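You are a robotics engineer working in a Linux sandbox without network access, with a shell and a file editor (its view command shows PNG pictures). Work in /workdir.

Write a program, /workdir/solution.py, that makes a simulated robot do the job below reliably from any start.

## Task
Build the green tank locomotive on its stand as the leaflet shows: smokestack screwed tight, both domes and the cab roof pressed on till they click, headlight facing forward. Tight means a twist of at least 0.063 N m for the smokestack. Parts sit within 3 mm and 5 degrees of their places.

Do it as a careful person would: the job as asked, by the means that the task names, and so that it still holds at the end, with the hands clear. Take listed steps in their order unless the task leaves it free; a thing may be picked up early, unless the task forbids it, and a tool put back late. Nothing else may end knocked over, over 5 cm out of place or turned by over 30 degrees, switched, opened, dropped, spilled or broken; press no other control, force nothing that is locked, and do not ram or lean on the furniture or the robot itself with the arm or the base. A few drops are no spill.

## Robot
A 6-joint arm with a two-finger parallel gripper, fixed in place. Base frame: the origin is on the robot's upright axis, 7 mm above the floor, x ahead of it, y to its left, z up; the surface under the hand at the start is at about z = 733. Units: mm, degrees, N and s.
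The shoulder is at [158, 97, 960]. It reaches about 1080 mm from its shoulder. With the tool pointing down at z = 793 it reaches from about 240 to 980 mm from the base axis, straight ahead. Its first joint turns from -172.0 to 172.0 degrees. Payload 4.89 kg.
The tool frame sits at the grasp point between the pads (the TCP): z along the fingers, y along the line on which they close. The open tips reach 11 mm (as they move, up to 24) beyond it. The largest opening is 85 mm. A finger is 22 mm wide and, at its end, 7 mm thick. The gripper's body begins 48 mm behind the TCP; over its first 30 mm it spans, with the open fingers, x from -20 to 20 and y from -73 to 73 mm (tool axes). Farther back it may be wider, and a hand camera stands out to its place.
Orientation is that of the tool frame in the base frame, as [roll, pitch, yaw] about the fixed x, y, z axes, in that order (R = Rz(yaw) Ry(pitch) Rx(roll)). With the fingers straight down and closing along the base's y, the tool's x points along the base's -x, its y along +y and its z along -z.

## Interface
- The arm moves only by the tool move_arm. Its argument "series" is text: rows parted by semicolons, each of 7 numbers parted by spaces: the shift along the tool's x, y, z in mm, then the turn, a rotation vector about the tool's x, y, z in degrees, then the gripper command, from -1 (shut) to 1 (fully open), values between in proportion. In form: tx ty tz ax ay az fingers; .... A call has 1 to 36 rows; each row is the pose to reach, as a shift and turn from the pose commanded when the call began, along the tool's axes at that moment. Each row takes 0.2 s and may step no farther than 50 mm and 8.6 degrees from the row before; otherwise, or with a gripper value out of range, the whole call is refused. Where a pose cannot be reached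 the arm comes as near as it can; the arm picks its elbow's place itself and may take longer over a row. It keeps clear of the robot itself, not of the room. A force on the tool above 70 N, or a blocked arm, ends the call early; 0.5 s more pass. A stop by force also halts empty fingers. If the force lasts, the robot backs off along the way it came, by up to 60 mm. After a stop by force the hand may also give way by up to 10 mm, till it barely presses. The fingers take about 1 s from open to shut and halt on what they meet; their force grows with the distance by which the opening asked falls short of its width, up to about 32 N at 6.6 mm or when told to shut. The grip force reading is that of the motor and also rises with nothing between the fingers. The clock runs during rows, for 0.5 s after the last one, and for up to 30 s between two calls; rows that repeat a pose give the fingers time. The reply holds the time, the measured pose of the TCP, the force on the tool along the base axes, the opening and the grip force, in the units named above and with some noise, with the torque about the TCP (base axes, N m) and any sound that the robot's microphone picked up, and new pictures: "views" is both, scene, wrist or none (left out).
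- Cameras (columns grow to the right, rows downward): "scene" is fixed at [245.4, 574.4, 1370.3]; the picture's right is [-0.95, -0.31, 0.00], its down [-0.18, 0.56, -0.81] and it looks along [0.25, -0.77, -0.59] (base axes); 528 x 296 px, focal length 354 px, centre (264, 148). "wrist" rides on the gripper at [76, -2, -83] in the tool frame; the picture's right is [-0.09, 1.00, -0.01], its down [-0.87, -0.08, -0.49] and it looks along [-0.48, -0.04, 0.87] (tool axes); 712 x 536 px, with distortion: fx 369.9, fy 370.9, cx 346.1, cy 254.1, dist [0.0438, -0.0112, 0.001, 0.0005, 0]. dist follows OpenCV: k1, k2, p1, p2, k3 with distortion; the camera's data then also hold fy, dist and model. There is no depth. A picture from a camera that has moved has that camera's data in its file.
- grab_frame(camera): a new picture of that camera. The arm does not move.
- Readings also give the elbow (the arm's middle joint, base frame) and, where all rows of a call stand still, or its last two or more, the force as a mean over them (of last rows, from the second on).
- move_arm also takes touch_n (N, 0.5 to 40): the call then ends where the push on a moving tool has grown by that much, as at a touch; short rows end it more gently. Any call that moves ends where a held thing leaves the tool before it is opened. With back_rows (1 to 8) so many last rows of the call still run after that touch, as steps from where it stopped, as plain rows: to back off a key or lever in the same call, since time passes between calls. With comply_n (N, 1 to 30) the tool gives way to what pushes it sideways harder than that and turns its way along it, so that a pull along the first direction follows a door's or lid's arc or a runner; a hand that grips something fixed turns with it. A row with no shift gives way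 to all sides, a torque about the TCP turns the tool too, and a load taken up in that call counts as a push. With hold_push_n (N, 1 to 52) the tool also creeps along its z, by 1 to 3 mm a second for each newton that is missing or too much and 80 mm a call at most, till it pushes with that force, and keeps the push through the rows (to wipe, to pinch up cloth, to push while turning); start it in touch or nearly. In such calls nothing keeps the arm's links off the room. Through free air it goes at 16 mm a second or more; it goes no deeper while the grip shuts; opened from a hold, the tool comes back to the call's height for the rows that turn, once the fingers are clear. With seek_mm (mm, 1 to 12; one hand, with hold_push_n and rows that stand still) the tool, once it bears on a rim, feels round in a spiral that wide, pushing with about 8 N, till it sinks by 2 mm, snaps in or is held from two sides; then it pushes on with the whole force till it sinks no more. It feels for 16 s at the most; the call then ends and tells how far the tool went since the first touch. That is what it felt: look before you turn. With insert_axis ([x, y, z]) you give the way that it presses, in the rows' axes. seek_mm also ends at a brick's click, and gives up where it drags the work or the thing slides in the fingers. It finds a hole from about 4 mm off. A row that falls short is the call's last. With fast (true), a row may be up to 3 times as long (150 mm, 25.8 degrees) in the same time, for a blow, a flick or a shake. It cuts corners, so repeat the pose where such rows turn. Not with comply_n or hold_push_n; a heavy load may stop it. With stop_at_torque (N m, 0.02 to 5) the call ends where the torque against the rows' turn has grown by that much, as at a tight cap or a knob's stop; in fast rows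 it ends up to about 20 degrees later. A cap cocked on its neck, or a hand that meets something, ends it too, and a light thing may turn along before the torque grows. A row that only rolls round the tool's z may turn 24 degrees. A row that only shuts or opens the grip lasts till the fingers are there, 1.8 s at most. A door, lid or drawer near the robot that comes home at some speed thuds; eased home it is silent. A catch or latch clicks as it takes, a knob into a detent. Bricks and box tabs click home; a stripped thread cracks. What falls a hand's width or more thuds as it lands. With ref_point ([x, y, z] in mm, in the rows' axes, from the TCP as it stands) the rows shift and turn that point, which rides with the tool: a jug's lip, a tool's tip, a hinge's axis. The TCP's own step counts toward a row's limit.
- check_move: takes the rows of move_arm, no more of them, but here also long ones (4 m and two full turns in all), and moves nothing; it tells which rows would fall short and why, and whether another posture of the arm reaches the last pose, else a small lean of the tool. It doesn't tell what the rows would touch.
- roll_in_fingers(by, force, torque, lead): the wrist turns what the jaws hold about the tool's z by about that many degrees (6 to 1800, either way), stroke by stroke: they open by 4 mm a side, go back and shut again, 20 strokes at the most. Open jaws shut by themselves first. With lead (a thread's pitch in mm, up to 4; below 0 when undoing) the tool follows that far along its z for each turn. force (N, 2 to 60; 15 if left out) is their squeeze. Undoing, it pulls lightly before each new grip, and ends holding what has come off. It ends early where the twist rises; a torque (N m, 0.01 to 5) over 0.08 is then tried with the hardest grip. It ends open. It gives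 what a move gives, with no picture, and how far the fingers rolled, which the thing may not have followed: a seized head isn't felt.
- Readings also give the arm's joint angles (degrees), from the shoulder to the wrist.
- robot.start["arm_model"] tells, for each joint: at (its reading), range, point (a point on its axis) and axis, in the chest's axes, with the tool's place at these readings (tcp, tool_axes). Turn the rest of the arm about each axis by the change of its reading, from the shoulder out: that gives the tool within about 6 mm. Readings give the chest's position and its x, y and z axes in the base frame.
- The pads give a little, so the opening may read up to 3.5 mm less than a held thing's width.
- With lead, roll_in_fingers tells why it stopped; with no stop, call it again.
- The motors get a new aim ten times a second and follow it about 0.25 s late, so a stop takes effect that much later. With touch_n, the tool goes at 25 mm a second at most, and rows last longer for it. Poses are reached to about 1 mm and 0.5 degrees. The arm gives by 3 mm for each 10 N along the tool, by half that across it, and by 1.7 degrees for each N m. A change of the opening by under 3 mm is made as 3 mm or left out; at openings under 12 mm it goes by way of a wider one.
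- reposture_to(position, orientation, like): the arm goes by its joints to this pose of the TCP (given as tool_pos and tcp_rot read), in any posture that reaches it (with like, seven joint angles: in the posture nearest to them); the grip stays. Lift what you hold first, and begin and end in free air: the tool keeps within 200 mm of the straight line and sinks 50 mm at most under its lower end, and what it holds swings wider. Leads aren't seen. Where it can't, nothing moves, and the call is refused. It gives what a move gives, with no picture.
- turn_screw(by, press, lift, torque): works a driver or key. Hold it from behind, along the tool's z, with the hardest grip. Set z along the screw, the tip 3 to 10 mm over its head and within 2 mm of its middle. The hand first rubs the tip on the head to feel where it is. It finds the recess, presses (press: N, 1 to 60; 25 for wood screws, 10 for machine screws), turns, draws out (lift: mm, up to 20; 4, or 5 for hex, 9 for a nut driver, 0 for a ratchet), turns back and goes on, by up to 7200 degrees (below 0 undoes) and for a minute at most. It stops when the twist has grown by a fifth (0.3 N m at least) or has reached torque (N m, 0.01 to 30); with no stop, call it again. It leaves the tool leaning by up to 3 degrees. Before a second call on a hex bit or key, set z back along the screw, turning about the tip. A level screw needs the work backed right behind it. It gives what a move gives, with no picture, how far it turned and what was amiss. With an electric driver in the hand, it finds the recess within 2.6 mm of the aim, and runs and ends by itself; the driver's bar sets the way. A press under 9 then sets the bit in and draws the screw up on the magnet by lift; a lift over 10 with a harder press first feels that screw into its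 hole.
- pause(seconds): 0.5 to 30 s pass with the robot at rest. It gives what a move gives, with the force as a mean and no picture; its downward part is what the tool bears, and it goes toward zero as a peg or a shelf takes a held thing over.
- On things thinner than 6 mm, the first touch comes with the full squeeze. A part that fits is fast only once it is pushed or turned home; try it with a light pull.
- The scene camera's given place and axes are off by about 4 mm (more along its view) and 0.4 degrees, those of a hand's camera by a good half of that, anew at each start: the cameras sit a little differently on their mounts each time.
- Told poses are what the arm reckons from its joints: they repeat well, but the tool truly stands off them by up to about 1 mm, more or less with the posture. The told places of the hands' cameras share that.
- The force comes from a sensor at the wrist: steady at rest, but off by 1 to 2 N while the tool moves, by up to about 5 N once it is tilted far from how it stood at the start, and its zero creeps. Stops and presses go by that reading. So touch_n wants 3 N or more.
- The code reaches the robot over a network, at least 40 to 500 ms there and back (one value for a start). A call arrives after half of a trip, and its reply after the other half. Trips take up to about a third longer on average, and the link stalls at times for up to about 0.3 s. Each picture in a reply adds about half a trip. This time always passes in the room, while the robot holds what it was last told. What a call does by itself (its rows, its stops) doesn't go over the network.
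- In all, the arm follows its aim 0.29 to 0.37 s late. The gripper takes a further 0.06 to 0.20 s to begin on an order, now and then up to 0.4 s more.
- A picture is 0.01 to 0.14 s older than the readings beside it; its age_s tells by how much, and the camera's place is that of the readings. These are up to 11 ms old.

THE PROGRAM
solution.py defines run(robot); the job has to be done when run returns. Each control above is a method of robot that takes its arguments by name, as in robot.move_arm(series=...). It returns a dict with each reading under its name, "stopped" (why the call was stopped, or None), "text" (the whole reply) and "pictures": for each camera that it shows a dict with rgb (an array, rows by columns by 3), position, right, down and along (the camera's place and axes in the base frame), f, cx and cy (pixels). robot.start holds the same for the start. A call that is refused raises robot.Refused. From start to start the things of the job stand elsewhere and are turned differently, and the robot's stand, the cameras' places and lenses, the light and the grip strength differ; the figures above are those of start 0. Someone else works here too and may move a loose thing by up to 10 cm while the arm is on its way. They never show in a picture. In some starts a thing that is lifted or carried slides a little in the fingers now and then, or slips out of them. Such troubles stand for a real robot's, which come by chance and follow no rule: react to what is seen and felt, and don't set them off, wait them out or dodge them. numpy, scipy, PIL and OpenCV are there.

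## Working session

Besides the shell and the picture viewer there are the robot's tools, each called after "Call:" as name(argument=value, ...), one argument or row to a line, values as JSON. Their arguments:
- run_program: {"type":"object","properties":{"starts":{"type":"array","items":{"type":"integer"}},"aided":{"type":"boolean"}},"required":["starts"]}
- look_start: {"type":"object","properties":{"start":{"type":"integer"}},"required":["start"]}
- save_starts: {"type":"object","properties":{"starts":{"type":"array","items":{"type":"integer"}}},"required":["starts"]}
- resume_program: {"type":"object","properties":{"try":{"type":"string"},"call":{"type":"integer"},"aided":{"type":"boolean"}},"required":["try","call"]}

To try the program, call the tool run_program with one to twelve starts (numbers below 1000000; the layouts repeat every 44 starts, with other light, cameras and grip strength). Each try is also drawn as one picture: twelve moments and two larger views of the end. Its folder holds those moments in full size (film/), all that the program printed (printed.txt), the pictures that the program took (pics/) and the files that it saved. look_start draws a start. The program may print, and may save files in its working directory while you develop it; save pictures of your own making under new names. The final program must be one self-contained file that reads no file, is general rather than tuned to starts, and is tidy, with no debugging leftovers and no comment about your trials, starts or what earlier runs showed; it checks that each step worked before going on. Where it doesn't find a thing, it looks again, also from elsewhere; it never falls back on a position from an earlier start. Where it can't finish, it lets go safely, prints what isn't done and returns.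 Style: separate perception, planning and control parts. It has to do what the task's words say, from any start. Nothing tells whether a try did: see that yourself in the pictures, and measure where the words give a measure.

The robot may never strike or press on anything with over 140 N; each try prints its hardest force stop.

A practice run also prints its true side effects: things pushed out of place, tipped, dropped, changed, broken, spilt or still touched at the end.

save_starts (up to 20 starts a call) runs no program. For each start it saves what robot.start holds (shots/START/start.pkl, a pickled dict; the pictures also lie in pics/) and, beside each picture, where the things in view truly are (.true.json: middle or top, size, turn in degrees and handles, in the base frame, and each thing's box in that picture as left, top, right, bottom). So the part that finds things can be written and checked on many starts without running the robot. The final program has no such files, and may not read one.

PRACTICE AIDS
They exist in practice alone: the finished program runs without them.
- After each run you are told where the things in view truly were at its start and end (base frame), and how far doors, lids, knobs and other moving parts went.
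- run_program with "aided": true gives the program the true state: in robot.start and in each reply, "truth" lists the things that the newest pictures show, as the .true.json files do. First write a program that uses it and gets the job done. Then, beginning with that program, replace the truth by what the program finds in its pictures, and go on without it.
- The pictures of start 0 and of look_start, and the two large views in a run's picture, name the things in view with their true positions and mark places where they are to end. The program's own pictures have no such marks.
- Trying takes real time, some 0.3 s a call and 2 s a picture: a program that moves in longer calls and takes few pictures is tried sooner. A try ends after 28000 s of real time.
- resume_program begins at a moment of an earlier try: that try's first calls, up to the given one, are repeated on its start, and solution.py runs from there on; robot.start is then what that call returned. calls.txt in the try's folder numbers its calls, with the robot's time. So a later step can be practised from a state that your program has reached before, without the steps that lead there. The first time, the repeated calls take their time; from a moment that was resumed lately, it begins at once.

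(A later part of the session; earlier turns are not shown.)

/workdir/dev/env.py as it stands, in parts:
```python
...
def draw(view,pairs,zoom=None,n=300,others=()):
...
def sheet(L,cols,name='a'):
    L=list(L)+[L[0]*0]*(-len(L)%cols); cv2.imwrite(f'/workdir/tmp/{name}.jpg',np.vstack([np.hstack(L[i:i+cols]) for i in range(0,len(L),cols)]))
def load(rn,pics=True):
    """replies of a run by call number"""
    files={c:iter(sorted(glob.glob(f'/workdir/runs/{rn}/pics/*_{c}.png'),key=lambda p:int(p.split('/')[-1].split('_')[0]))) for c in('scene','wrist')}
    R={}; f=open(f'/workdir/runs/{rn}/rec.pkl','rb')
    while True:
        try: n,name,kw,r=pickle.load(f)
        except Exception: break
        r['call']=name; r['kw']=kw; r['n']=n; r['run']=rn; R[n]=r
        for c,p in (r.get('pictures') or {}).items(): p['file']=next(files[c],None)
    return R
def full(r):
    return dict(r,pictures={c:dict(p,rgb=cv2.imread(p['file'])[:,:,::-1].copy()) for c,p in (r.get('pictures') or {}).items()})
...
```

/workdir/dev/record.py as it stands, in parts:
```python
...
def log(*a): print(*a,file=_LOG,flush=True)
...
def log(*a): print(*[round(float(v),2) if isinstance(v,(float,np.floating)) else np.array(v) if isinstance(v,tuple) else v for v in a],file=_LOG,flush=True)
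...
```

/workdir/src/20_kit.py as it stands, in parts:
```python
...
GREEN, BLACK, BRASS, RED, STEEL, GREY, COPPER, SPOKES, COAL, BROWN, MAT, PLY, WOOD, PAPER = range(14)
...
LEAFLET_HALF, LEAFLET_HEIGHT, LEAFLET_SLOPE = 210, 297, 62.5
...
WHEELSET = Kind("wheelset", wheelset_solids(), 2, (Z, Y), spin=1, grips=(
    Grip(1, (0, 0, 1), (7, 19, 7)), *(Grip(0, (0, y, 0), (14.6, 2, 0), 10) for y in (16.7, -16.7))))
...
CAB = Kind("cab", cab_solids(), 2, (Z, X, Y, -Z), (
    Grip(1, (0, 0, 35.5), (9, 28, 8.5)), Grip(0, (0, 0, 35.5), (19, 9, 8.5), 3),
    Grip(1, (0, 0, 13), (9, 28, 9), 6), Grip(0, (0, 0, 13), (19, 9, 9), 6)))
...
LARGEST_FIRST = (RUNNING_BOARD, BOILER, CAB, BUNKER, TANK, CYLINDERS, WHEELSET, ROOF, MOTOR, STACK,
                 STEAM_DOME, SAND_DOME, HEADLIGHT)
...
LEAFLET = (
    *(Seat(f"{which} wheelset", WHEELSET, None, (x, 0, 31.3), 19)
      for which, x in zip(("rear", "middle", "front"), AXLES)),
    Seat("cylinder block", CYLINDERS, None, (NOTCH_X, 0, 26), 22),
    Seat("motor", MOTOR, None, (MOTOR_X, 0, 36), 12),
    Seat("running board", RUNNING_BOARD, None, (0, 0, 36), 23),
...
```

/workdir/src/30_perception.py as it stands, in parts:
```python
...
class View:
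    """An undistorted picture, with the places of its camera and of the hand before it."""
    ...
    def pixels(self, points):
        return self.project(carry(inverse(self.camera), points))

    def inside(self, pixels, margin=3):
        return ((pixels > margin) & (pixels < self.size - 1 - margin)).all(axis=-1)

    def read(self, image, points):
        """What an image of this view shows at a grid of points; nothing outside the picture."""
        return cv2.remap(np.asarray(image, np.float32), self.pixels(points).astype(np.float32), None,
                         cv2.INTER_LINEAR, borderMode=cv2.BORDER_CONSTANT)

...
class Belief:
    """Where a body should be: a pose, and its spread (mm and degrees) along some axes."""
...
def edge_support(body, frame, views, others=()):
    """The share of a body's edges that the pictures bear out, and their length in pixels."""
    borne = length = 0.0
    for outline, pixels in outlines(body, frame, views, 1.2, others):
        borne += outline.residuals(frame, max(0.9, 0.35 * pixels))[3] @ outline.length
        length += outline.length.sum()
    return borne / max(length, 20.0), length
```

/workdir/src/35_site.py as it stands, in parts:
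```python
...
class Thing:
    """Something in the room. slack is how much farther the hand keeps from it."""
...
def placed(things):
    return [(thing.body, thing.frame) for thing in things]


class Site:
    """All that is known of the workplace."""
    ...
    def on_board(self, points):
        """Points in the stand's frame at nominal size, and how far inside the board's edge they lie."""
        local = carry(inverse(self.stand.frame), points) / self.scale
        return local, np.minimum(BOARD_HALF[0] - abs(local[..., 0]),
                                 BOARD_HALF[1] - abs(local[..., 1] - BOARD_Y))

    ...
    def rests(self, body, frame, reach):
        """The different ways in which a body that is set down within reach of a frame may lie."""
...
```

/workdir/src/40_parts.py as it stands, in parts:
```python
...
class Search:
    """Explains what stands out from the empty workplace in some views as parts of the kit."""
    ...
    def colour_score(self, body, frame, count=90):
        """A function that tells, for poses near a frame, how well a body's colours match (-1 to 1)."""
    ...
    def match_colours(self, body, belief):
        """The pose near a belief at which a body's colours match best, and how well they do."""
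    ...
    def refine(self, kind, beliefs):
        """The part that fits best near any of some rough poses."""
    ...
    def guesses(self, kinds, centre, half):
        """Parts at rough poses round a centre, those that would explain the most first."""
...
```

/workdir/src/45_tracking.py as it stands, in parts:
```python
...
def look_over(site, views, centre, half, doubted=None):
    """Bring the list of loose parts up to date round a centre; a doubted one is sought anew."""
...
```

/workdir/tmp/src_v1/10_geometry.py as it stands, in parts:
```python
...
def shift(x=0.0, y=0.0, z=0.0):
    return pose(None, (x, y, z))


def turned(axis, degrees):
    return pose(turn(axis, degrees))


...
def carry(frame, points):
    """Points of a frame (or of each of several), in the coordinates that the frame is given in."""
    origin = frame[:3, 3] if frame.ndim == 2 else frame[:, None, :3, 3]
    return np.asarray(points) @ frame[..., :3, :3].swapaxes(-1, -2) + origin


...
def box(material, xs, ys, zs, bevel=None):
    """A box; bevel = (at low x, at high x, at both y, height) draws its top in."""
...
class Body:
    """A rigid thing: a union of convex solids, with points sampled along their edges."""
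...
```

```bash
cd /workdir; for s in 0 1 3 4 5 6 7 8 9 10; do echo "== $s"; grep -E "SETBACK|rolled|pressed|calibrated|END|REFUSED" runs/017_start$s/log.txt | cut -c1-150 | uniq -c; done
```

```text
== 0
      1 calibrated 0.98 [-0.41  0.75  0.29] 0.59
      1 SETBACK the hand cannot get at it
      1   rolled the twist at the wrist rose to the torque asked for 919.0 -1.36 
      1   rolled the twist at the wrist rose to the torque asked for 0.0 -1.26 
      2 SETBACK it no longer lies where it was
      1 SETBACK the hand cannot get at it
      2 SETBACK it no longer lies where it was
      1 SETBACK the hand cannot get at it
      2 SETBACK it no longer lies where it was
      1 SETBACK the hand cannot get at it
      1 END 420 1091.69
== 1
      1 calibrated 0.99 [-2.75  0.7   0.45] 0.54
      1 SETBACK it was not seen in its place
      8 SETBACK it was not found
      1 END 452 1052.86
== 3
      1 calibrated 0.94 [ 0.2  -1.33  2.75] 0.67
      2 SETBACK it would not go on
      1   rolled None 970.0 -0.94 
      1   rolled the twist at the wrist rose to the torque asked for 283.0 -0.94 
      1   rolled the twist at the wrist rose to the torque asked for 1.0 -0.74 
      1 SETBACK it would not go on
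      1 SETBACK it was not seen in its place
      8 SETBACK it was not found
      1 END 762 2264.82
== 4
      1 calibrated 0.93 [-0.27  1.25 -0.86] 0.58
      1 SETBACK it was not seen in its place
      1 SETBACK it no longer lies where it was
      1 SETBACK the hand cannot get at it
      1   rolled None 960.0 -2.93 
      1   rolled the twist at the wrist rose to the torque asked for 135.0 -3.23 
      1   rolled the twist at the wrist rose to the torque asked for 1.0 -2.93 
      3 SETBACK it was not seen in its place
      1 SETBACK it no longer lies where it was
      1 SETBACK the arm fell short of its aim (stopped in row 13: the force on the tool passed its limit at 91 N (the readings are from after the stop); the c
      4 SETBACK it no longer lies where it was
      1 END 433 1591.41
== 5
      1 calibrated 0.93 [-1.35 -0.1   0.98] 0.66
      1 SETBACK it no longer lies where it was
      1   rolled None 970.0 -1.64 
      1   rolled the twist at the wrist rose to the torque asked for 67.0 -1.44 
      1   rolled the twist at the wrist rose to the torque asked for 7.0 -1.44 
      1 SETBACK the arm has no free way
      1   pressed [-1.8  0.7  9.1] True -1.47
      1 END 353 1087.29
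== 6
      1 calibrated 0.93 [ 0.03 -0.71  5.13] 0.65
      1 SETBACK it no longer lies where it was
      1   rolled the twist at the wrist rose to the torque asked for 918.0 -1.48 
      1   rolled the twist at the wrist rose to the torque asked for 1.0 -1.68 
      1 SETBACK it was not seen in its place
      1   pressed [-0.4  0.8  6.6] True -0.57
      1   pressed [-4.4  5.9 31.2] True -1.61
      1 END 359 1019.69
== 7
      1 calibrated 0.95 [-0.2  -0.94  3.41] 0.65
      1   rolled the twist at the wrist rose to the torque asked for 887.0 -0.89 
      1   rolled the twist at the wrist rose to the torque asked for 1.0 -0.69 
      1   pressed [-3.6  3.8 23.4] True -0.7
      1   pressed [-3.9  1.3 22.8] True -0.8
      1   pressed [-3.4  2.  15.4] True -1.44
      1 END 385 1088.05
== 8
      1 calibrated 0.94 [-1.95 -1.36  0.69] 0.64
      5 SETBACK it no longer lies where it was
      1 SETBACK it was not found
      3 SETBACK it no longer lies where it was
      1 END 316 510.02
== 9
      1 calibrated 0.95 [0.47 1.07 6.42] 0.63
      1 SETBACK it was not seen in its place
      8 SETBACK it was not found
      1 END 517 1321.44
== 10
      1 calibrated 0.99 [-1.61  4.12  0.01] 0.57
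      1   rolled the twist at the wrist rose to the torque asked for 928.0 -1.76 
      1   rolled the twist at the wrist rose to the torque asked for 0.0 -1.66 
      1   pressed [-0.7 -0.3  1.5] True 0.03
      1   pressed [-2.1  2.5 16.3] True -1.21
      1 END 338 958.85
```

```bash
cd /workdir/dev && cat > t10.py <<'E'
from env import *
for rn in sys.argv[1:]:
    R=load(rn)
    for n,r in R.items():
        if r['call']=='roll_in_fingers':
            print(rn,n,r['time_s'],r['fingers rolled'],r['ft_torque'],r['ft_force'],[l for l in r['text'].splitlines() if not l.split(':')[0] in('time_s','tool_pos','tcp_rot','ft_force','ft_torque','joint angles','elbow','chest position','chest axes','finger_force','fingers rolled')])
E
python t10.py 017_start3 017_start4 017_start5 017_start7 016_start2; cat ../runs/017_start4/calls.txt | grep -n roll_in
```

```text
017_start3 335 976.8 970.0 [0.17, 0.03, -0.01] [0.4, -1.1, -1.5] ['mean force: [0.53, -0.73, -1.16]', 'width: 22.0', 'strokes: 6']
017_start3 336 1013.4 283.0 [0.09, 0.1, -0.02] [0.9, -0.6, -0.8] ['mean force: [0.51, -0.52, -0.56]', 'width: 21.2', 'strokes: 4', 'stopped: the twist at the wrist rose to the torque asked for']
017_start3 337 1026.4 1.0 [0.05, 0.0, -0.02] [0.2, -0.2, -0.3] ['mean force: [-0.01, -0.26, 0.05]', 'width: 20.9', 'strokes: 2', 'stopped: the twist at the wrist rose to the torque asked for']
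017_start4 292 1016.6 960.0 [-0.04, -0.07, 0.02] [-0.6, 0.3, -0.2] ['mean force: [-0.73, -0.07, -0.42]', 'width: 21.6', 'strokes: 6']
017_start4 293 1043.0 135.0 [0.0, -0.05, 0.01] [-0.4, 0.0, -0.2] ['mean force: [-0.69, 0.26, -0.24]', 'width: 21.6', 'strokes: 3', 'stopped: the twist at the wrist rose to the torque asked for']
017_start4 294 1056.1 1.0 [0.06, -0.05, 0.0] [-0.5, -0.4, -0.2] ['mean force: [-0.47, 0.06, -0.11]', 'width: 21.6', 'strokes: 2', 'stopped: the twist at the wrist rose to the torque asked for']
017_start5 257 842.0 970.0 [0.08, -0.11, 0.02] [-0.8, -0.5, 0.6] ['mean force: [-0.8, -0.54, 0.6]', 'width: 22.0', 'strokes: 6']
017_start5 258 866.2 67.0 [0.05, -0.09, 0.02] [-0.5, -0.3, 0.5] ['mean force: [-0.67, -0.37, 0.4]', 'width: 22.0', 'strokes: 3', 'stopped: the twist at the wrist rose to the torque asked for']
017_start5 259 879.6 7.0 [0.09, -0.1, 0.03] [-0.6, -0.5, 0.6] ['mean force: [-0.81, -0.41, 0.56]', 'width: 22.0', 'strokes: 2', 'stopped: the twist at the wrist rose to the torque asked for']
017_start7 273 784.4 887.0 [0.07, -0.03, 0.0] [-0.3, -0.5, 0.1] ['mean force: [-0.41, -0.33, 0.13]', 'width: 21.1', 'strokes: 7', 'stopped: the twist at the wrist rose to the torque asked for']
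017_start7 274 796.8 1.0 [-0.03, -0.1, 0.01] [-0.7, 0.1, 0.2] ['mean force: [-0.82, 0.13, 0.33]', 'width: 22.0', 'strokes: 2', 'stopped: the twist at the wrist rose to the torque asked for']
016_start2 253 777.7 970.0 [0.04, -0.08, 0.01] [-0.8, 0.0, 1.1] ['mean force: [-0.68, -0.17, 1.01]', 'width: 24.1', 'strokes: 6']
016_start2 254 799.4 19.0 [0.1, -0.1, 0.0] [-0.8, -0.7, 0.9] ['mean force: [-0.77, -0.71, 0.99]', 'width: 23.2', 'strokes: 2', 'stopped: the twist at the wrist rose to the torque asked for']
292:292 1016.6 s roll_in_fingers
293:293 1043.0 s roll_in_fingers
294:294 1056.1 s roll_in_fingers
```

View /workdir/runs/017_start4/film.png

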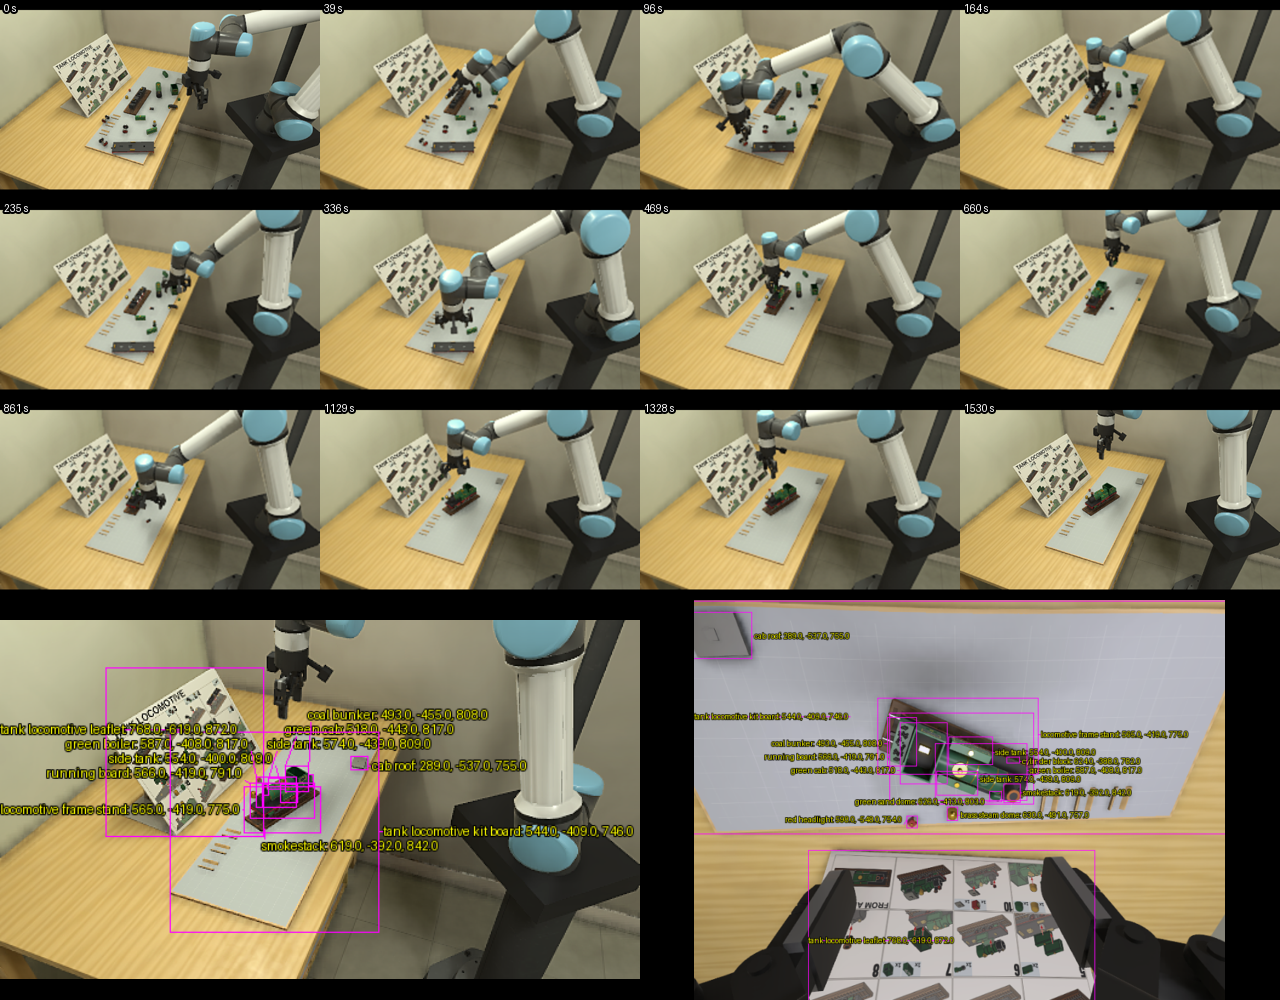

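```bash
cd /workdir && sec(){ awk -v p="^$2 [0-9] call" '/ call [0-9]+ /{f=($0~p)} f' runs/$1/log.txt | grep -v hunted | cut -c1-${4:-170} | head -${3:-30}; }; echo == 10; sec 017_start10 "right side tank"; sec 017_start10 boiler; tail -13 runs/017_start10/log.txt | head -4; echo == 9; sec 017_start9 boiler 24; grep -B3 -A1 "sank\|seek" runs/017_start9/log.txt | cut -c1-200 | head -30; echo == 1; sec 017_start1 "cylinder block" 18; echo == 0; sec 017_start0 "cab roof" 8; grep found runs/017_start0/log.txt | head -1
```

```text
== 10
right side tank 0 call 142 379.3
 located 0.74 [305.33 -15.79  14.32] [ 0. -0.  1.]
 plan 10.86 0.05 0.12 26.86 26.86 [  0.     0.    -1.   -15.8   -0.    34.83]
  grip 10.86 10.9 30.4 [-0.5 -0.1  0.7] [-0.58  0.22  0.3 ]
  hand [-0.34  0.19 -0.09 -0.07  0.73  1.01] [-0.34  0.2  -0.11 -0.08  0.77  1.  ] [0.64 0.64]
  hand [ 0.17  0.16  0.09  0.11 -0.07  0.23] [0.36 0.22 0.11 0.37 0.25 0.38] [0.45 0.48]
  host [ 0.3  -0.36  0.01  0.   -0.03 -0.04] [  0.66 591.69]
  lowered [-0.38 -0.23  0.19  0.01 -0.03 -0.1 ] [-0.3 -0.2  1. ] []
  seated right side tank 0.33 1.19 0.68 363.49
boiler 0 call 157 416.0
 located 0.61 [-339.24  166.56   23.37] [0.   0.01 1.  ]
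 plan 33.19 0.15 0.68 49.19 49.19 [ 0.   -0.   -1.   14.82  0.   39.71]
  grip 33.19 32.8 41.9 [-0.1 -0.9  0.8] [-0.14 -0.15  0.3 ]
  hand [ 0.09  0.43 -0.25  0.01 -0.14 -0.22] [ 0.14  0.45 -0.29  0.01 -0.12 -0.25] [0.59 0.59]
  hand [-0.16  0.16 -0.09  0.1  -0.03 -0.11] [-0.23  0.2  -0.04  0.12 -0.11 -0.17] [0.54 0.54]
  host [ 0.21  0.05 -0.1  -0.01  0.03 -0.08] [  0.93 492.73]
  lowered [ 0.14 -0.29  0.52  0.24  0.25 -0.09] [-0.3 -0.4 -1.6] []
  seated boiler 0.6 0.58 0.61 1696.16
  pressed [-2.1  2.5 16.3] True -1.21
  seated running board 0.53 0.96 0.77 1591.81
  seated left side tank 0.83 3.19 0.75 1351.04
  seated right side tank 0.27 3.3 0.3 583.14
== 9
boiler 0 call 157 459.2
 located 0.65 [-214.76   62.7    22.66] [0.01 0.   1.  ]
 plan 31.94 0.92 1.23 47.94 47.94 [ 0.    0.   -1.   14.26  0.   39.09]
  grip 31.94 31.3 67.3 [0.  0.3 0.8] [0.06 0.38 0.37]
  hand [ 0.37 -0.09 -0.29 -0.32 -0.01  0.04] [ 0.41 -0.09 -0.33 -0.32  0.    0.05] [0.63 0.63]
  hand [ 0.13  0.36  0.16  0.31 -0.05 -0.05] [ 0.14  0.43  0.19  0.41 -0.01 -0.13] [0.62 0.62]
  host [ 0.04  0.28 -0.02  0.02  0.01 -0.06] [  0.92 576.79]
  lowered [ 0.79 -0.16 12.79 -0.24  0.25 -0.3 ] [0.4 0.6 1.9] []
  lowered [ 0.99 -0.76 10.59 -0.82  0.49 -0.3 ] [ 0.5  0.2 -0.7] []
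  lowered [-1.71  3.54  0.39 -0.32 -0.61  1.28] [ 4.9 -1.3  6.3] []
  seated boiler 1.24 1.78 0.34 1944.0
SETBACK it was not seen in its place
boiler 1 call 178 539.3
  seated boiler 1.15 0.6 0.34 3641.97
SETBACK it was not found
boiler 2 call 227 639.7
SETBACK it was not found
boiler 3 call 268 746.0
SETBACK it was not found
boiler 4 call 309 854.4
SETBACK it was not found
boiler 5 call 350 959.8
SETBACK it was not found
boiler 6 call 391 1069.4
== 1
cylinder block 0 call 97 273.1
 located 0.55 [182.91 215.72   5.95] [-0.   -0.21  0.98]
 plan 56.41 1.95 0.07 72.41 72.41 [ 0.   -0.   -1.    0.    0.   24.44]
  grip 56.41 56.4 69.3 [-0.3  1.   4.5] [0.22 0.47 0.35]
  hand [-0.3   0.2   0.44 -0.09  0.12  0.01] [-0.62  0.25  0.84 -0.18  0.05 -0.09] [0.49 0.5 ]
  hand [-0.01 -0.08  0.14  0.13  0.11 -0.22] [-0.99 -0.17  1.44 -0.26  1.71 -0.32] [0.44 0.47]
  host [-0.69  0.15  0.79  0.14 -0.05 -0.49] [   0.35 2579.79]
  lowered [-0.86 -0.05  8.12  0.34 -0.12  0.04] [-0.5 -0.2  0.8] []
  lowered [-1.16 -0.65 -0.68  0.1   0.06  0.14] [-0.1 -0.7  0.8] []
  seated cylinder block 1.74 2.83 0.44 595.11
SETBACK it was not seen in its place
cylinder block 1 call 113 314.2
  seated cylinder block 1.43 2.46 0.43 1127.29
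SETBACK it was not found
cylinder block 2 call 162 400.1
SETBACK it was not found
cylinder block 3 call 203 491.5
SETBACK it was not found
== 0
cab roof 0 call 341 1038.0
SETBACK it no longer lies where it was
cab roof 1 call 345 1046.5
SETBACK it no longer lies where it was
cab roof 2 call 354 1064.4
 located 0.35 [-211.25   42.67    6.65] [ 0.01  0.   -1.  ]
SETBACK the hand cannot get at it
cab roof 3 call 363 1081.2
found [('running board', 0.48), ('boiler', 0.59), ('cab roof', 0.61), ('cab', 0.55), ('coal bunker', 0.66), ('side tank', 0.67), ('cylinder block', 0.62), ('side tank', 0.72), ('steam dome', 0.88), ('wheelset', 0.58), ('wheelset', 0.49), ('wheelset', 0.58), ('sand dome', 0.9), ('smokestack', 0.61), ('headlight', 0.65), ('motor', 0.59)]
```

```bash
cd /workdir/dev && cat >> env.py <<'E'
KINDS={k.name:k for k in LARGEST_FIRST}; SEATS={s.name:s for s in LEAFLET}
def state(rn,n):
    """site as known at the last step begun before call n"""
    k=max(k for k in (int(f.split('_')[-1][:-4]) for f in glob.glob(f'/workdir/runs/{rn}/state_*.pkl')) if k<=n); d=pickle.load(open(f'/workdir/runs/{rn}/state_{k}.pkl','rb'))
    s=Site(d.get('B',d['F']),d['scale'],Thing(Body([box(PAPER, LEAFLET_HALF, (-LEAFLET_HEIGHT, 0), (-4, 0))], spacing=8),d['L'],slack=4)); s.mat,s.wood=d['mat'],d['wood']; s.stand.frame=d['F']
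    s.loose=[Thing(s.bodies[KINDS[n]],f,KINDS[n],1.5,m) for n,f,m in d['loose']]; s.built={SEATS[n]:Thing(s.bodies[SEATS[n].kind],f,SEATS[n].kind) for n,f in d['built']}
    s.C=d['C']; s.d=d
    return s
E
cat > pics.py <<'E'
"""python pics.py run first last [x y z half] : crops round a point of the stand frame"""
from env import *
rn,a,b=sys.argv[1],int(sys.argv[2]),int(sys.argv[3]); P=list(map(float,sys.argv[4:])) or [0,0,60,110]
R=load(rn); s=state(rn,a); L=[]
for n in range(a,b+1):
    if n in R and R[n].get('pictures'):
        v=View(full(R[n]),correction=s.C); p=carry(s.stand.frame,np.array(P[:3])*s.scale); c=v.pixels(p)
        if not v.inside(c): continue
        N=260; z=N/2/(P[3]*v.focal/np.linalg.norm(p-v.camera[:3,3])); im=(255*(v.rgb[:,:,::-1]/255)**0.7).astype(np.uint8)
        im=cv2.warpAffine(im,np.array([[z,0,N/2-c[0]*z],[0,z,N/2-c[1]*z]]),(N,N),flags=cv2.INTER_CUBIC); cv2.putText(im,str(n),(2,14),0,0.5,(255,0,255),1); L.append(im)
sheet(L[:24],6); print(len(L))
E
python pics.py 017_start10 150 215 0 -23 68 50; grep " call " ../runs/017_start10/log.txt | sed -n 8,12p
```

```text
14
right side tank 0 call 142 379.3
boiler 0 call 157 416.0
cab 0 call 175 469.0
coal bunker 0 call 193 522.7
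smokestack 0 call 211 590.1
```

View /workdir/tmp/a.jpg

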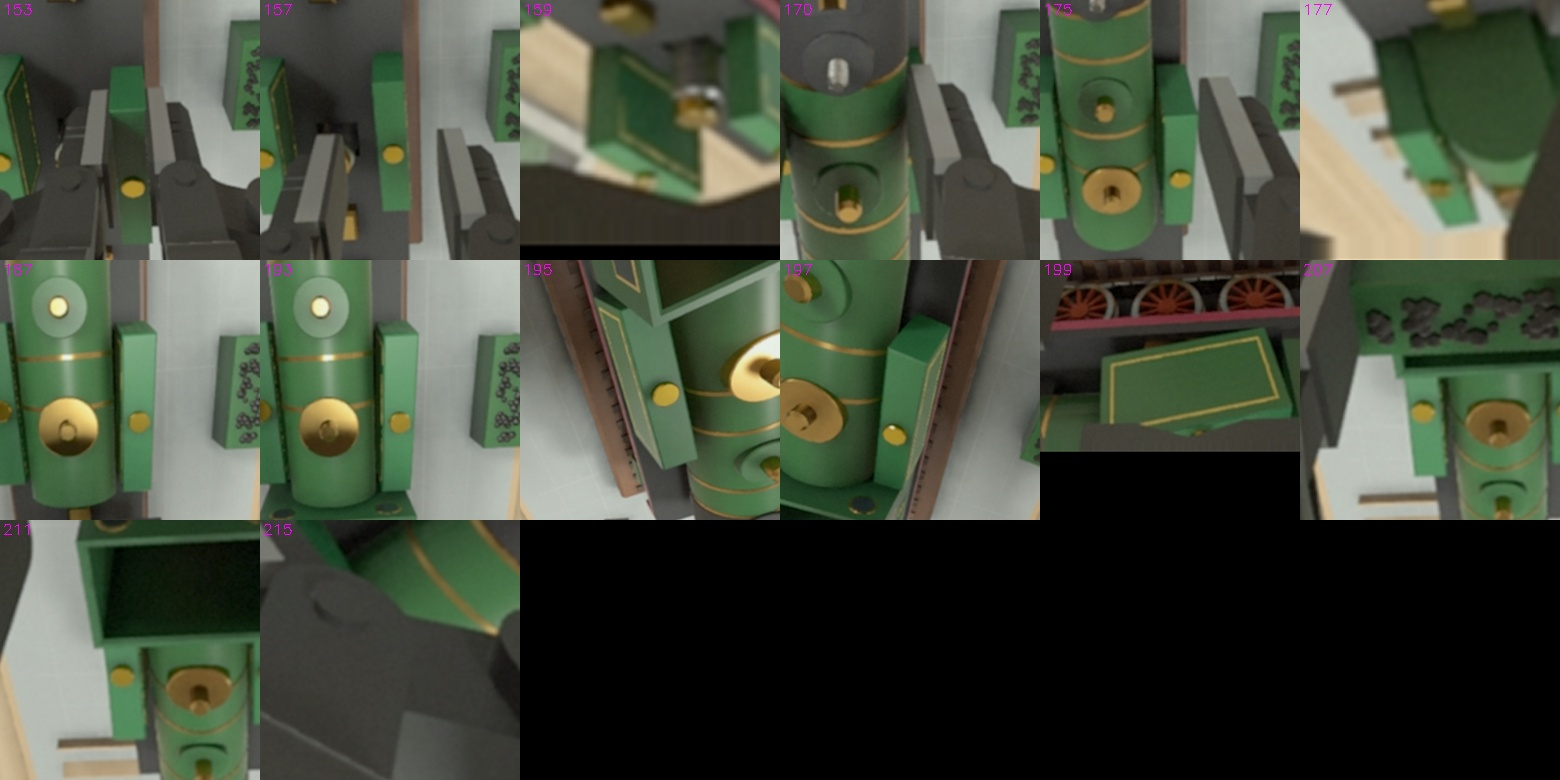

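```bash
cd /workdir/dev && cat > loc.py <<'E'
"""python loc.py run kind call call ..: redo a close look"""
from env import *
rn,kind=sys.argv[1],KINDS[sys.argv[2]]; ns=list(map(int,sys.argv[3:])); R=load(rn); s=state(rn,ns[0])
ns=[n for n in range(ns[0],ns[-1]+1) if R[n].get('pictures')]; V=[View(full(R[n]),correction=s.C) for n in ns]; print(ns)
known=max((t for t in s.loose if t.kind is kind),key=lambda t:t.merit); print('known',known.merit,s.on_board(known.centre),known.frame[2,:3])
L=[draw(v,placed([known]),(known.body,known.frame)) for v in V]
S=Search(s,V); t=S.refine(kind,[Belief(known.frame,(1.5,1.5,.4,.7,.7,3))]); print('refined',t.merit,S.colour_score(t.body,t.frame,300)(t.frame[None]),edge_support(t.body,t.frame,V))
for v,e in zip(V,S.evidence):
    w=View(full(R[ns[0]])); w.__dict__.update(v.__dict__); w.rgb=np.repeat(127+127*e[...,kind.solids[0].material,None],3,2); L.append(draw(w,[],(known.body,known.frame)))
look_over(s,V,known.centre,(known.body.radius+45,)*2,known)
near=[t for t in s.loose if np.linalg.norm(t.centre-known.centre)<70]
for t in near: print(t.kind.name,t.merit,s.on_board(t.centre)[0],t.frame[2,:3])
L+=[draw(v,placed(near),(known.body,known.frame)) for v in V]; sheet(L,6)
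E
python loc.py 017_start0 "cab roof" 342 345; cp ../tmp/a.jpg ../tmp/b.jpg; grep -A12 "front wheelset 0" ../runs/017_start8/log.txt | cut -c1-150
```

```text
[343, 345]
known 0.6341277360784074 (array([-211.1 ,   43.04,    7.81]), np.float64(148.03927284534348)) [ 0. -0.  1.]
refined 0.5685523282418637 [0.96] (np.float64(0.581484466594039), np.float64(1155.472790378736))
front wheelset 0 call 62 152.9
SETBACK it no longer lies where it was
front wheelset 1 call 82 190.6
  hunted [('running board', 0.7), ('boiler', 0.69), ('cab', 0.56), ('cab roof', 0.66), ('coal bunker', 0.79), ('side tank', 0.75), ('side tank', 0.69)
SETBACK it no longer lies where it was
front wheelset 2 call 107 234.3
  hunted [('running board', 0.7), ('boiler', 0.68), ('cab', 0.56), ('cab roof', 0.64), ('coal bunker', 0.79), ('side tank', 0.75), ('side tank', 0.69)
SETBACK it no longer lies where it was
front wheelset 3 call 132 279.0
  hunted [('running board', 0.7), ('boiler', 0.69), ('cab', 0.57), ('cab roof', 0.65), ('coal bunker', 0.81), ('side tank', 0.76), ('side tank', 0.68)
SETBACK it no longer lies where it was
front wheelset 4 call 157 323.9
  hunted [('running board', 0.71), ('boiler', 0.69), ('cab', 0.57), ('cab roof', 0.65), ('coal bunker', 0.8), ('side tank', 0.75), ('side tank', 0.67)
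```

View /workdir/tmp/b.jpg

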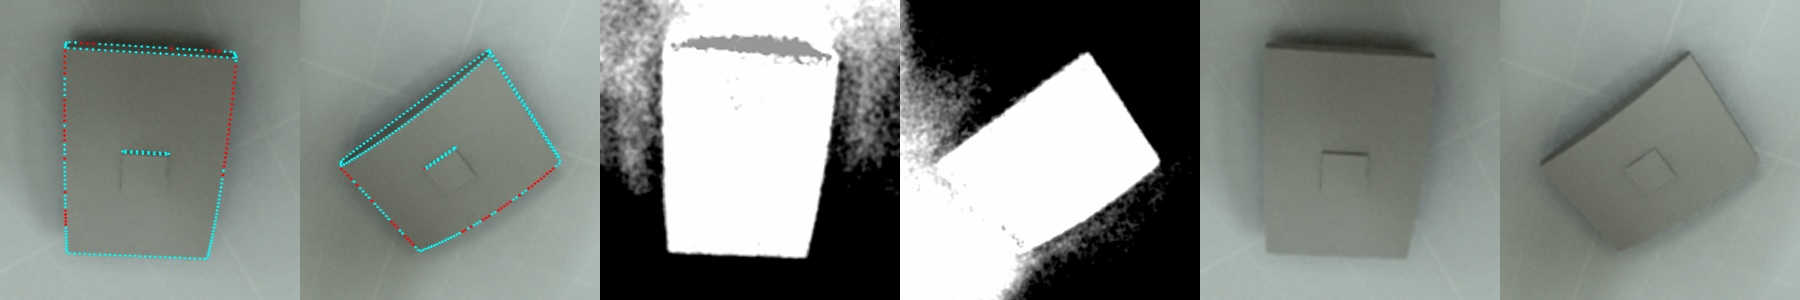

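View /workdir/runs/017_start8/sheet0.jpg

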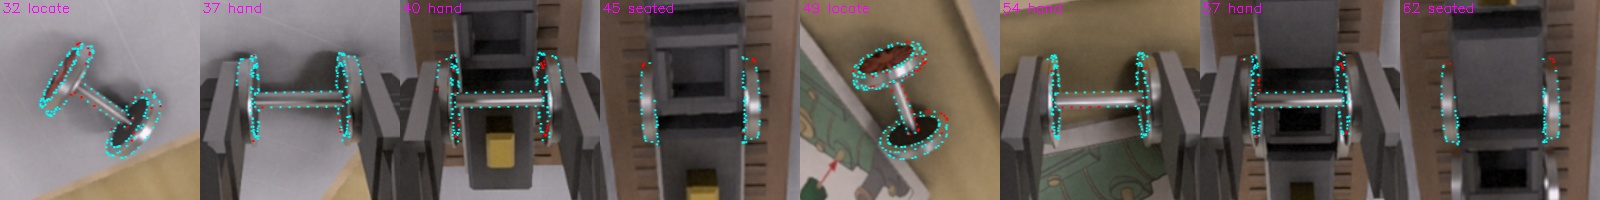

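```bash
cd /workdir/dev && grep "^found" ../runs/017_start8/log.txt; grep hunted ../runs/017_start8/log.txt | head -3 | cut -c150-; cat > t11.py <<'E'
from env import *
rn='017_start8'; R=load(rn); s=state(rn,62); p=np.array([514,-123,767.]); print(s.on_board(p)); L=[]
for n in list(range(1,30))+list(range(62,110)):
    if R[n].get('pictures'):
        v=View(full(R[n]),correction=s.C)
        if v.inside(v.pixels(p)):
            im=draw(v,[],(s.bodies[CAB],shift(*(p-20*Z))),n=260); cv2.putText(im,str(n),(2,14),0,0.5,(255,0,255),1); L.append(im)
sheet(L[:12],6)
E
python t11.py
```

```text
found [('running board', 0.72), ('boiler', 0.69), ('cab', 0.59), ('cab roof', 0.65), ('coal bunker', 0.74), ('side tank', 0.69), ('side tank', 0.7), ('cylinder block', 0.66), ('wheelset', 0.57), ('steam dome', 0.86), ('wheelset', 0.39), ('sand dome', 0.94), ('smokestack', 0.68), ('motor', 0.66), ('headlight', 0.63)]
), ('cylinder block', 0.62), ('steam dome', 0.88), ('sand dome', 0.95), ('smokestack', 0.67), ('motor', 0.64), ('headlight', 0.62), ('wheelset', 0.46)]
), ('cylinder block', 0.59), ('steam dome', 0.88), ('sand dome', 0.9), ('smokestack', 0.67), ('motor', 0.62), ('headlight', 0.62), ('wheelset', 0.44)]
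), ('cylinder block', 0.62), ('steam dome', 0.88), ('sand dome', 0.96), ('smokestack', 0.68), ('motor', 0.63), ('headlight', 0.6), ('wheelset', 0.44)]
(array([248.02, 223.11,   9.59]), np.float64(-18.10718011927557))
```

View /workdir/tmp/a.jpg

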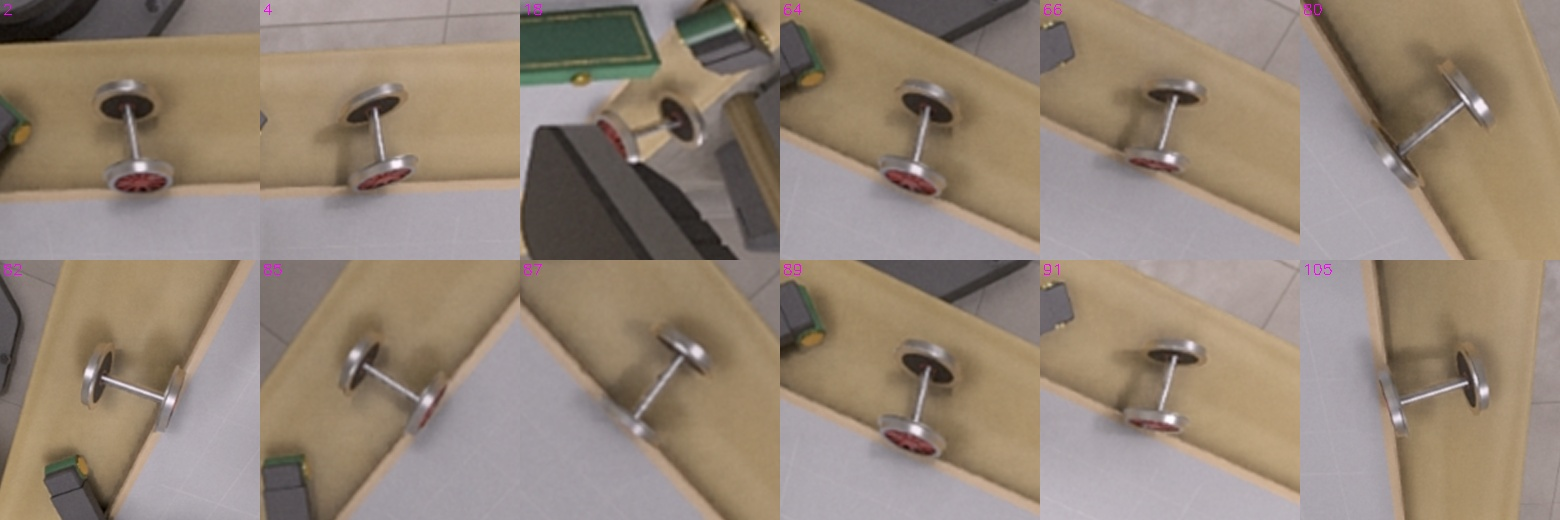

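```bash
cd /workdir/dev && cat > t11.py <<'E'
from env import *
rn='017_start8'; R=load(rn); p=np.array([514,-123,767.]); L=[]
for ns in ((2,4),(64,66),(80,82),(85,87)):
    s=state(rn,62); V=[View(full(R[n]),correction=s.C) for n in ns]; S=Search(s,V)
    G=[g for g in S.guesses([WHEELSET],p,(70,70)) if np.linalg.norm(g.centre-p)<25]
    print(ns,[(round(float(g.merit)),s.on_board(g.centre)[0]) for g in G])
    b=s.bodies[WHEELSET]
    for g in G[:2]+[Thing(b,shift(*p)@turned(Z,-140),WHEELSET)]:
        B=s.rests(b,g.frame,5); t=S.refine(WHEELSET,B); print('  ',[round(S.match_colours(b,q)[1],2) for q in B],t.merit,s.on_board(t.centre)[0],t.frame[2,:3],S.colour_score(b,t.frame,300)(t.frame[None]),edge_support(b,t.frame,V))
    v,e=V[0],S.evidence[0]; L.append(draw(v,placed([t]),(b,t.frame),200))
    for m in (STEEL,):
        w=View(full(R[ns[0]])); w.__dict__.update(v.__dict__); w.rgb=127+127*e[...,[SPOKES,STEEL,BLACK]]; L.append(draw(w,[],(b,t.frame),200))
sheet(L,8)
E
python t11.py
```

```text
(2, 4) []
   [0.42, 0.49, 0.45] 0.44558562495522175 [246.71 223.67   9.88] [-0.04  0.25  0.97] [0.42] (np.float64(0.6843032224081493), np.float64(798.5123696113561))
(64, 66) [(119, array([250.13, 225.25,   5.91]))]
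   [0.55, 0.45] 0.4472889495353728 [248.98 223.94   9.69] [ 0.07 -0.23  0.97] [0.46] (np.float64(0.658912416398346), np.float64(732.0462618724669))
   [0.5, 0.45, 0.47] 0.45424541511300986 [248.72 223.92   9.64] [-0.07  0.24  0.97] [0.47] (np.float64(0.6602548716431774), np.float64(731.3458162109304))
(80, 82) []
   [0.29, 0.2, 0.36] 0.3463187703821928 [248.41 223.65   9.01] [0.3  0.26 0.92] [0.28] (np.float64(0.6524686512764541), np.float64(1056.1121274578595))
(85, 87) []
   [0.47, 0.27, 0.33] 0.38471449517649176 [248.07 224.1    9.57] [0.13 0.22 0.97] [0.41] (np.float64(0.6040146113523386), np.float64(502.2441359068099))
```

View /workdir/tmp/a.jpg

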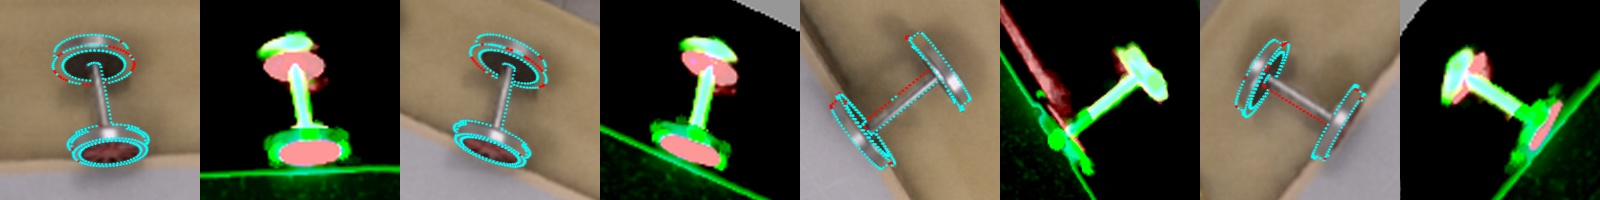

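```bash
cd /workdir && cat > dev/stuck.py <<'E'
import sys,re,glob,numpy as np
np.set_printoptions(precision=1,suppress=True,linewidth=200)
def nums(l): return np.array(list(map(float,re.findall(r'-?\d+\.\d*',l))))
tot=0;E=[]
for f in sorted(sum([glob.glob(f'/workdir/runs/{p}*/log.txt') for p in sys.argv[1:]],[])):
    L=open(f).read().splitlines()
    for i,l in enumerate(L):
        if ' call ' in l: seat=l.split(' call')[0]
        if l.startswith('  host'):
            tot+=1; j=i+1; S=[]
            while j<len(L) and L[j].startswith('  lowered'): S.append(nums(L[j])[:3]); j+=1
            if S: E.append(np.hypot(*S[0][:2]))
            if len(S)>1: h=nums(L[i-1]); print(f.split('/')[3][3:],seat,'hand',h[:3],h[12:14].round(2).tolist(),'host',nums(l)[[0,1,5]],nums(l)[6],'|',*S)
print(tot,np.percentile(E,[25,50,75,90]))
E
python dev/stuck.py 016 017
```

```text
_start16 running board 0 hand [ 0.3 -0.1 -0. ] [0.84, 0.84] host [ 0.  -0.5 -0. ] 0.54 | [-0.4  0.5 17.1] [ 0.2 -0.  17. ] [ 3.   0.1 10.3] [ 2.9  0.1 10.3]
_start16 right side tank 0 hand [-0.3 -0.1 -0.1] [0.84, 0.84] host [0.1 0.2 0.1] 0.72 | [ 0.5 -0.3  2.7] [ 0.2 -0.5  2.7] [ 2.  -0.5 -2.1]
_start2 cab 0 hand [-0.1 -0.   0.1] [0.51, 0.56] host [ 0.1 -0.1  0. ] 0.77 | [ 0.3 -0.9 35.6] [ 0.2 -1.1 35.6] [-0.4 -0.9  0.3]
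_start2 steam dome 0 hand [ 0.1 -0.  -0. ] [0.62, 0.8] host [ 0.6 -0.1  0.7] 0.63 | [ 0.6 -0.3  6.8] [ 0.6 -0.3  6.8] [0.2 1.3 0.4]
_start0 middle wheelset 0 hand [ 0.1  0.1 -0. ] [0.58, 0.64] host [ 0.1 -0.  -0. ] 0.63 | [-0.1  0.7 10.2] [0.4 0.6 0. ]
_start0 cab 0 hand [-0.2  0.1  0.1] [0.51, 0.6] host [ 0.1 -0.3  0. ] 0.74 | [ 0.2 -0.2 34. ] [ 0.3 -0.5 33.9] [-0.2 -1.  -0.1]
_start1 middle wheelset 0 hand [ 0.2 -0.1  0. ] [0.5, 0.61] host [-0.1 -0.1 -0. ] 0.58 | [0.8 0.7 2.4] [0.5 0.9 2.4] [-1.2 -0.1  2.1] [-1.1 -0.6  2.1]
_start1 middle wheelset 0 hand [-0. -0. -0.] [0.62, 0.62] host [-0.1  1.   0.2] 0.46 | [-0.5 -1.3 16.4] [-0.5 -1.3 16.2] [-1.4 -0.8  2.4] [-1.4 -0.9  2.4]
_start1 middle wheelset 0 hand [-0.1 -0.1 -0.1] [0.6, 0.6] host [-0.6 -0.  -0.1] 0.25 | [-0.4  0.1 19.8] [-0.5 -0.   1.9]
_start1 front wheelset 0 hand [-0.3  0.2 -0.3] [0.61, 0.63] host [-0.2  0.6  0.9] 0.29 | [-0.5 -0.7 15.5] [-0.8 -1.2  0.8]
_start1 cylinder block 0 hand [-0.  -0.1  0.1] [0.44, 0.47] host [-0.7  0.1 -0.5] 0.35 | [-0.9 -0.1  8.1] [-1.2 -0.7 -0.7]
_start3 motor 0 hand [-0.2 -0.  -0.1] [0.65, 0.65] host [0. 0. 0.] 0.72 | [-0.1 -0.5 10.4] [-0.1 -0.5 10.4] [-0.9 -3.3 10.6] [-0.9 -3.8 10.6]
_start3 motor 0 hand [0.  0.3 0.1] [0.62, 0.63] host [ 0.5 -0.7  0.6] 0.36 | [ 0.5 -0.4 10.8] [ 0.6  0.1 10.8] [ 2.4 -1.5 10.8] [ 2.1 -1.8 10.8]
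_start3 motor 0 hand [-0.1 -0.1 -0. ] [0.64, 0.65] host [-0.8  0.8 -0.7] 0.55 | [ 0.1  0.  10.5] [ 0.1  0.  10.5] [ 2.  -0.4 10.5] [ 1.8 -1.  10.8]
_start3 motor 1 hand [ 0.2 -0.1  0.2] [0.71, 0.71] host [ 0.5 -0.1 -0.6] 0.55 | [0.3 0.5 9. ] [ 0.7  1.1 -0.5]
_start3 running board 0 hand [-0.4 -0.3 -0.2] [0.81, 0.81] host [ 0.4  0.7 -0. ] 0.28 | [-0.2 -0.5 16.9] [ 0.2 -0.5 16.9] [ 3.4  0.2 10.3] [ 3.3  0.2 10.3]
_start3 running board 0 hand [ 0.   0.1 -0.1] [0.8, 0.8] host [ 0.1  0.2 -0. ] 0.26 | [-0.1  0.1 16.9] [ 0.3  0.1 16.9] [-0.8  2.8 10.4] [-0.7  2.8 10.4]
_start3 running board 0 hand [ 0.1 -0.1  0.4] [0.82, 0.82] host [-0.2  0.3 -0.1] 0.28 | [ 0.3 -0.2 16.5] [ 0.5 -0.2 16.4] [ 2.5 -0.9 10.2] [ 2.4 -1.  10.2]
_start3 running board 1 hand [ 0.2 -0.3  0.2] [0.85, 0.85] host [ 0.   0.5 -0.1] 0.2 | [0.5 0.5 8.6] [0.4 0.3 0.4]
_start3 sand dome 0 hand [-0.2  0.2 -0.2] [0.78, 0.78] host [ 0.4  0.  -0.1] 0.22 | [-0.1 -0.7  2.6] [ 0.  -0.7  2.6] [0.7 1.9 2.5] [1.7 2.6 3. ]
_start3 sand dome 0 hand [ 0.2 -0.1  0.2] [0.78, 0.8] host [0.3 0.3 0.1] 0.21 | [ 0.2 -0.2  2.7] [ 0.2 -0.2  2.7] [3.1 0.3 2.9] [3.4 0.1 2.8]
_start3 sand dome 0 hand [ 0.1 -0.1  0. ] [0.77, 0.77] host [ 0.4  0.1 -0.3] 0.2 | [ 0.3 -0.7  2.6] [ 0.3 -0.7  2.6] [ 2.  -2.8  2.6] [ 1.9 -2.8  2.6]
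_start3 sand dome 1 hand [0.1 0.2 0. ] [0.74, 0.77] host [0.1 0.3 0.2] 0.24 | [-0.1 -0.1  2.3] [-0.5 -0.4  2.2] [-2.6 -5.  -3.8]
_start4 right side tank 0 hand [ 0.   0.3 -0. ] [0.68, 0.68] host [-0.2  0.   0. ] 0.66 | [ 0.5 -0.   2.7] [ 0.5 -0.1  2.5] [ 0.1 -2.3 -1.4]
_start4 cab 0 hand [-0.1  0.2 -0.1] [0.49, 0.56] host [-0.8 -0.8 -0.2] 0.73 | [-0.  -0.1 32.7] [-0.  -0.4 32.7] [-0.8 -1.4  0.4]
_start4 sand dome 0 hand [0.2 0.1 0.2] [0.84, 0.88] host [-0.1  0.1 -0.2] 0.2 | [ 0.3 -0.1  2.2] [ 0.3 -0.1  2.2] [ 2.8 -3.3 -3.4]
_start4 sand dome 1 hand [-0.1 -0.  -0. ] [0.65, 0.69] host [ 0.6 -0.2  0.5] 0.22 | [-0.1 -0.1  2.3] [ 0.  -0.7 -3.1]
_start4 sand dome 2 hand [-0.2  0.1 -0.1] [0.88, 0.93] host [ 0.2 -0.5 -0.4] 0.23 | [-0.5  0.2  2.5] [-0.5  0.1  2.5] [-0.3 -5.3 -3. ]
_start5 boiler 0 hand [ 0.1 -0.1 -0. ] [0.59, 0.59] host [ 0.   0.1 -0.1] 0.88 | [ 0.3 -0.7 13.1] [ 0.5 -0.5 12. ] [ 0.1 -0.7  0.4]
_start6 headlight 0 hand [ 0.1 -0.   0.1] [0.6, 0.56] host [-0.1 -0.5 -0.4] 0.44 | [ 0.1 -0.3  5.8] [ 0.2 -0.3  5.8] [-0.1  1.8  0.1]
_start7 running board 0 hand [-0.5  0.2  0.4] [0.32, 0.81] host [ 0.3  0.5 -0. ] 0.36 | [ 0.3  0.  17.2] [-0.   0.5 17. ] [-0.4 -0.6 -0.1]
_start7 steam dome 0 hand [-0.1 -0.2 -0.1] [0.63, 0.78] host [ 0.5 -0.6  0.8] 0.75 | [-0.2  0.1  7. ] [-0.3  0.1  7. ] [0.2 2.2 2.2] [0.3 2.1 2.2]
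_start7 steam dome 0 hand [0.1 0.  0.1] [0.8, 0.8] host [ 0.3 -0.1  0.6] 0.74 | [0.1 0.1 2.2] [0.1 0.1 2.2] [-0.1  2.9  2. ]
_start9 boiler 0 hand [0.1 0.4 0.2] [0.62, 0.62] host [ 0.   0.3 -0.1] 0.92 | [ 0.8 -0.2 12.8] [ 1.  -0.8 10.6] [-1.7  3.5  0.4]
168 [0.3 0.4 0.6 0.7]
```

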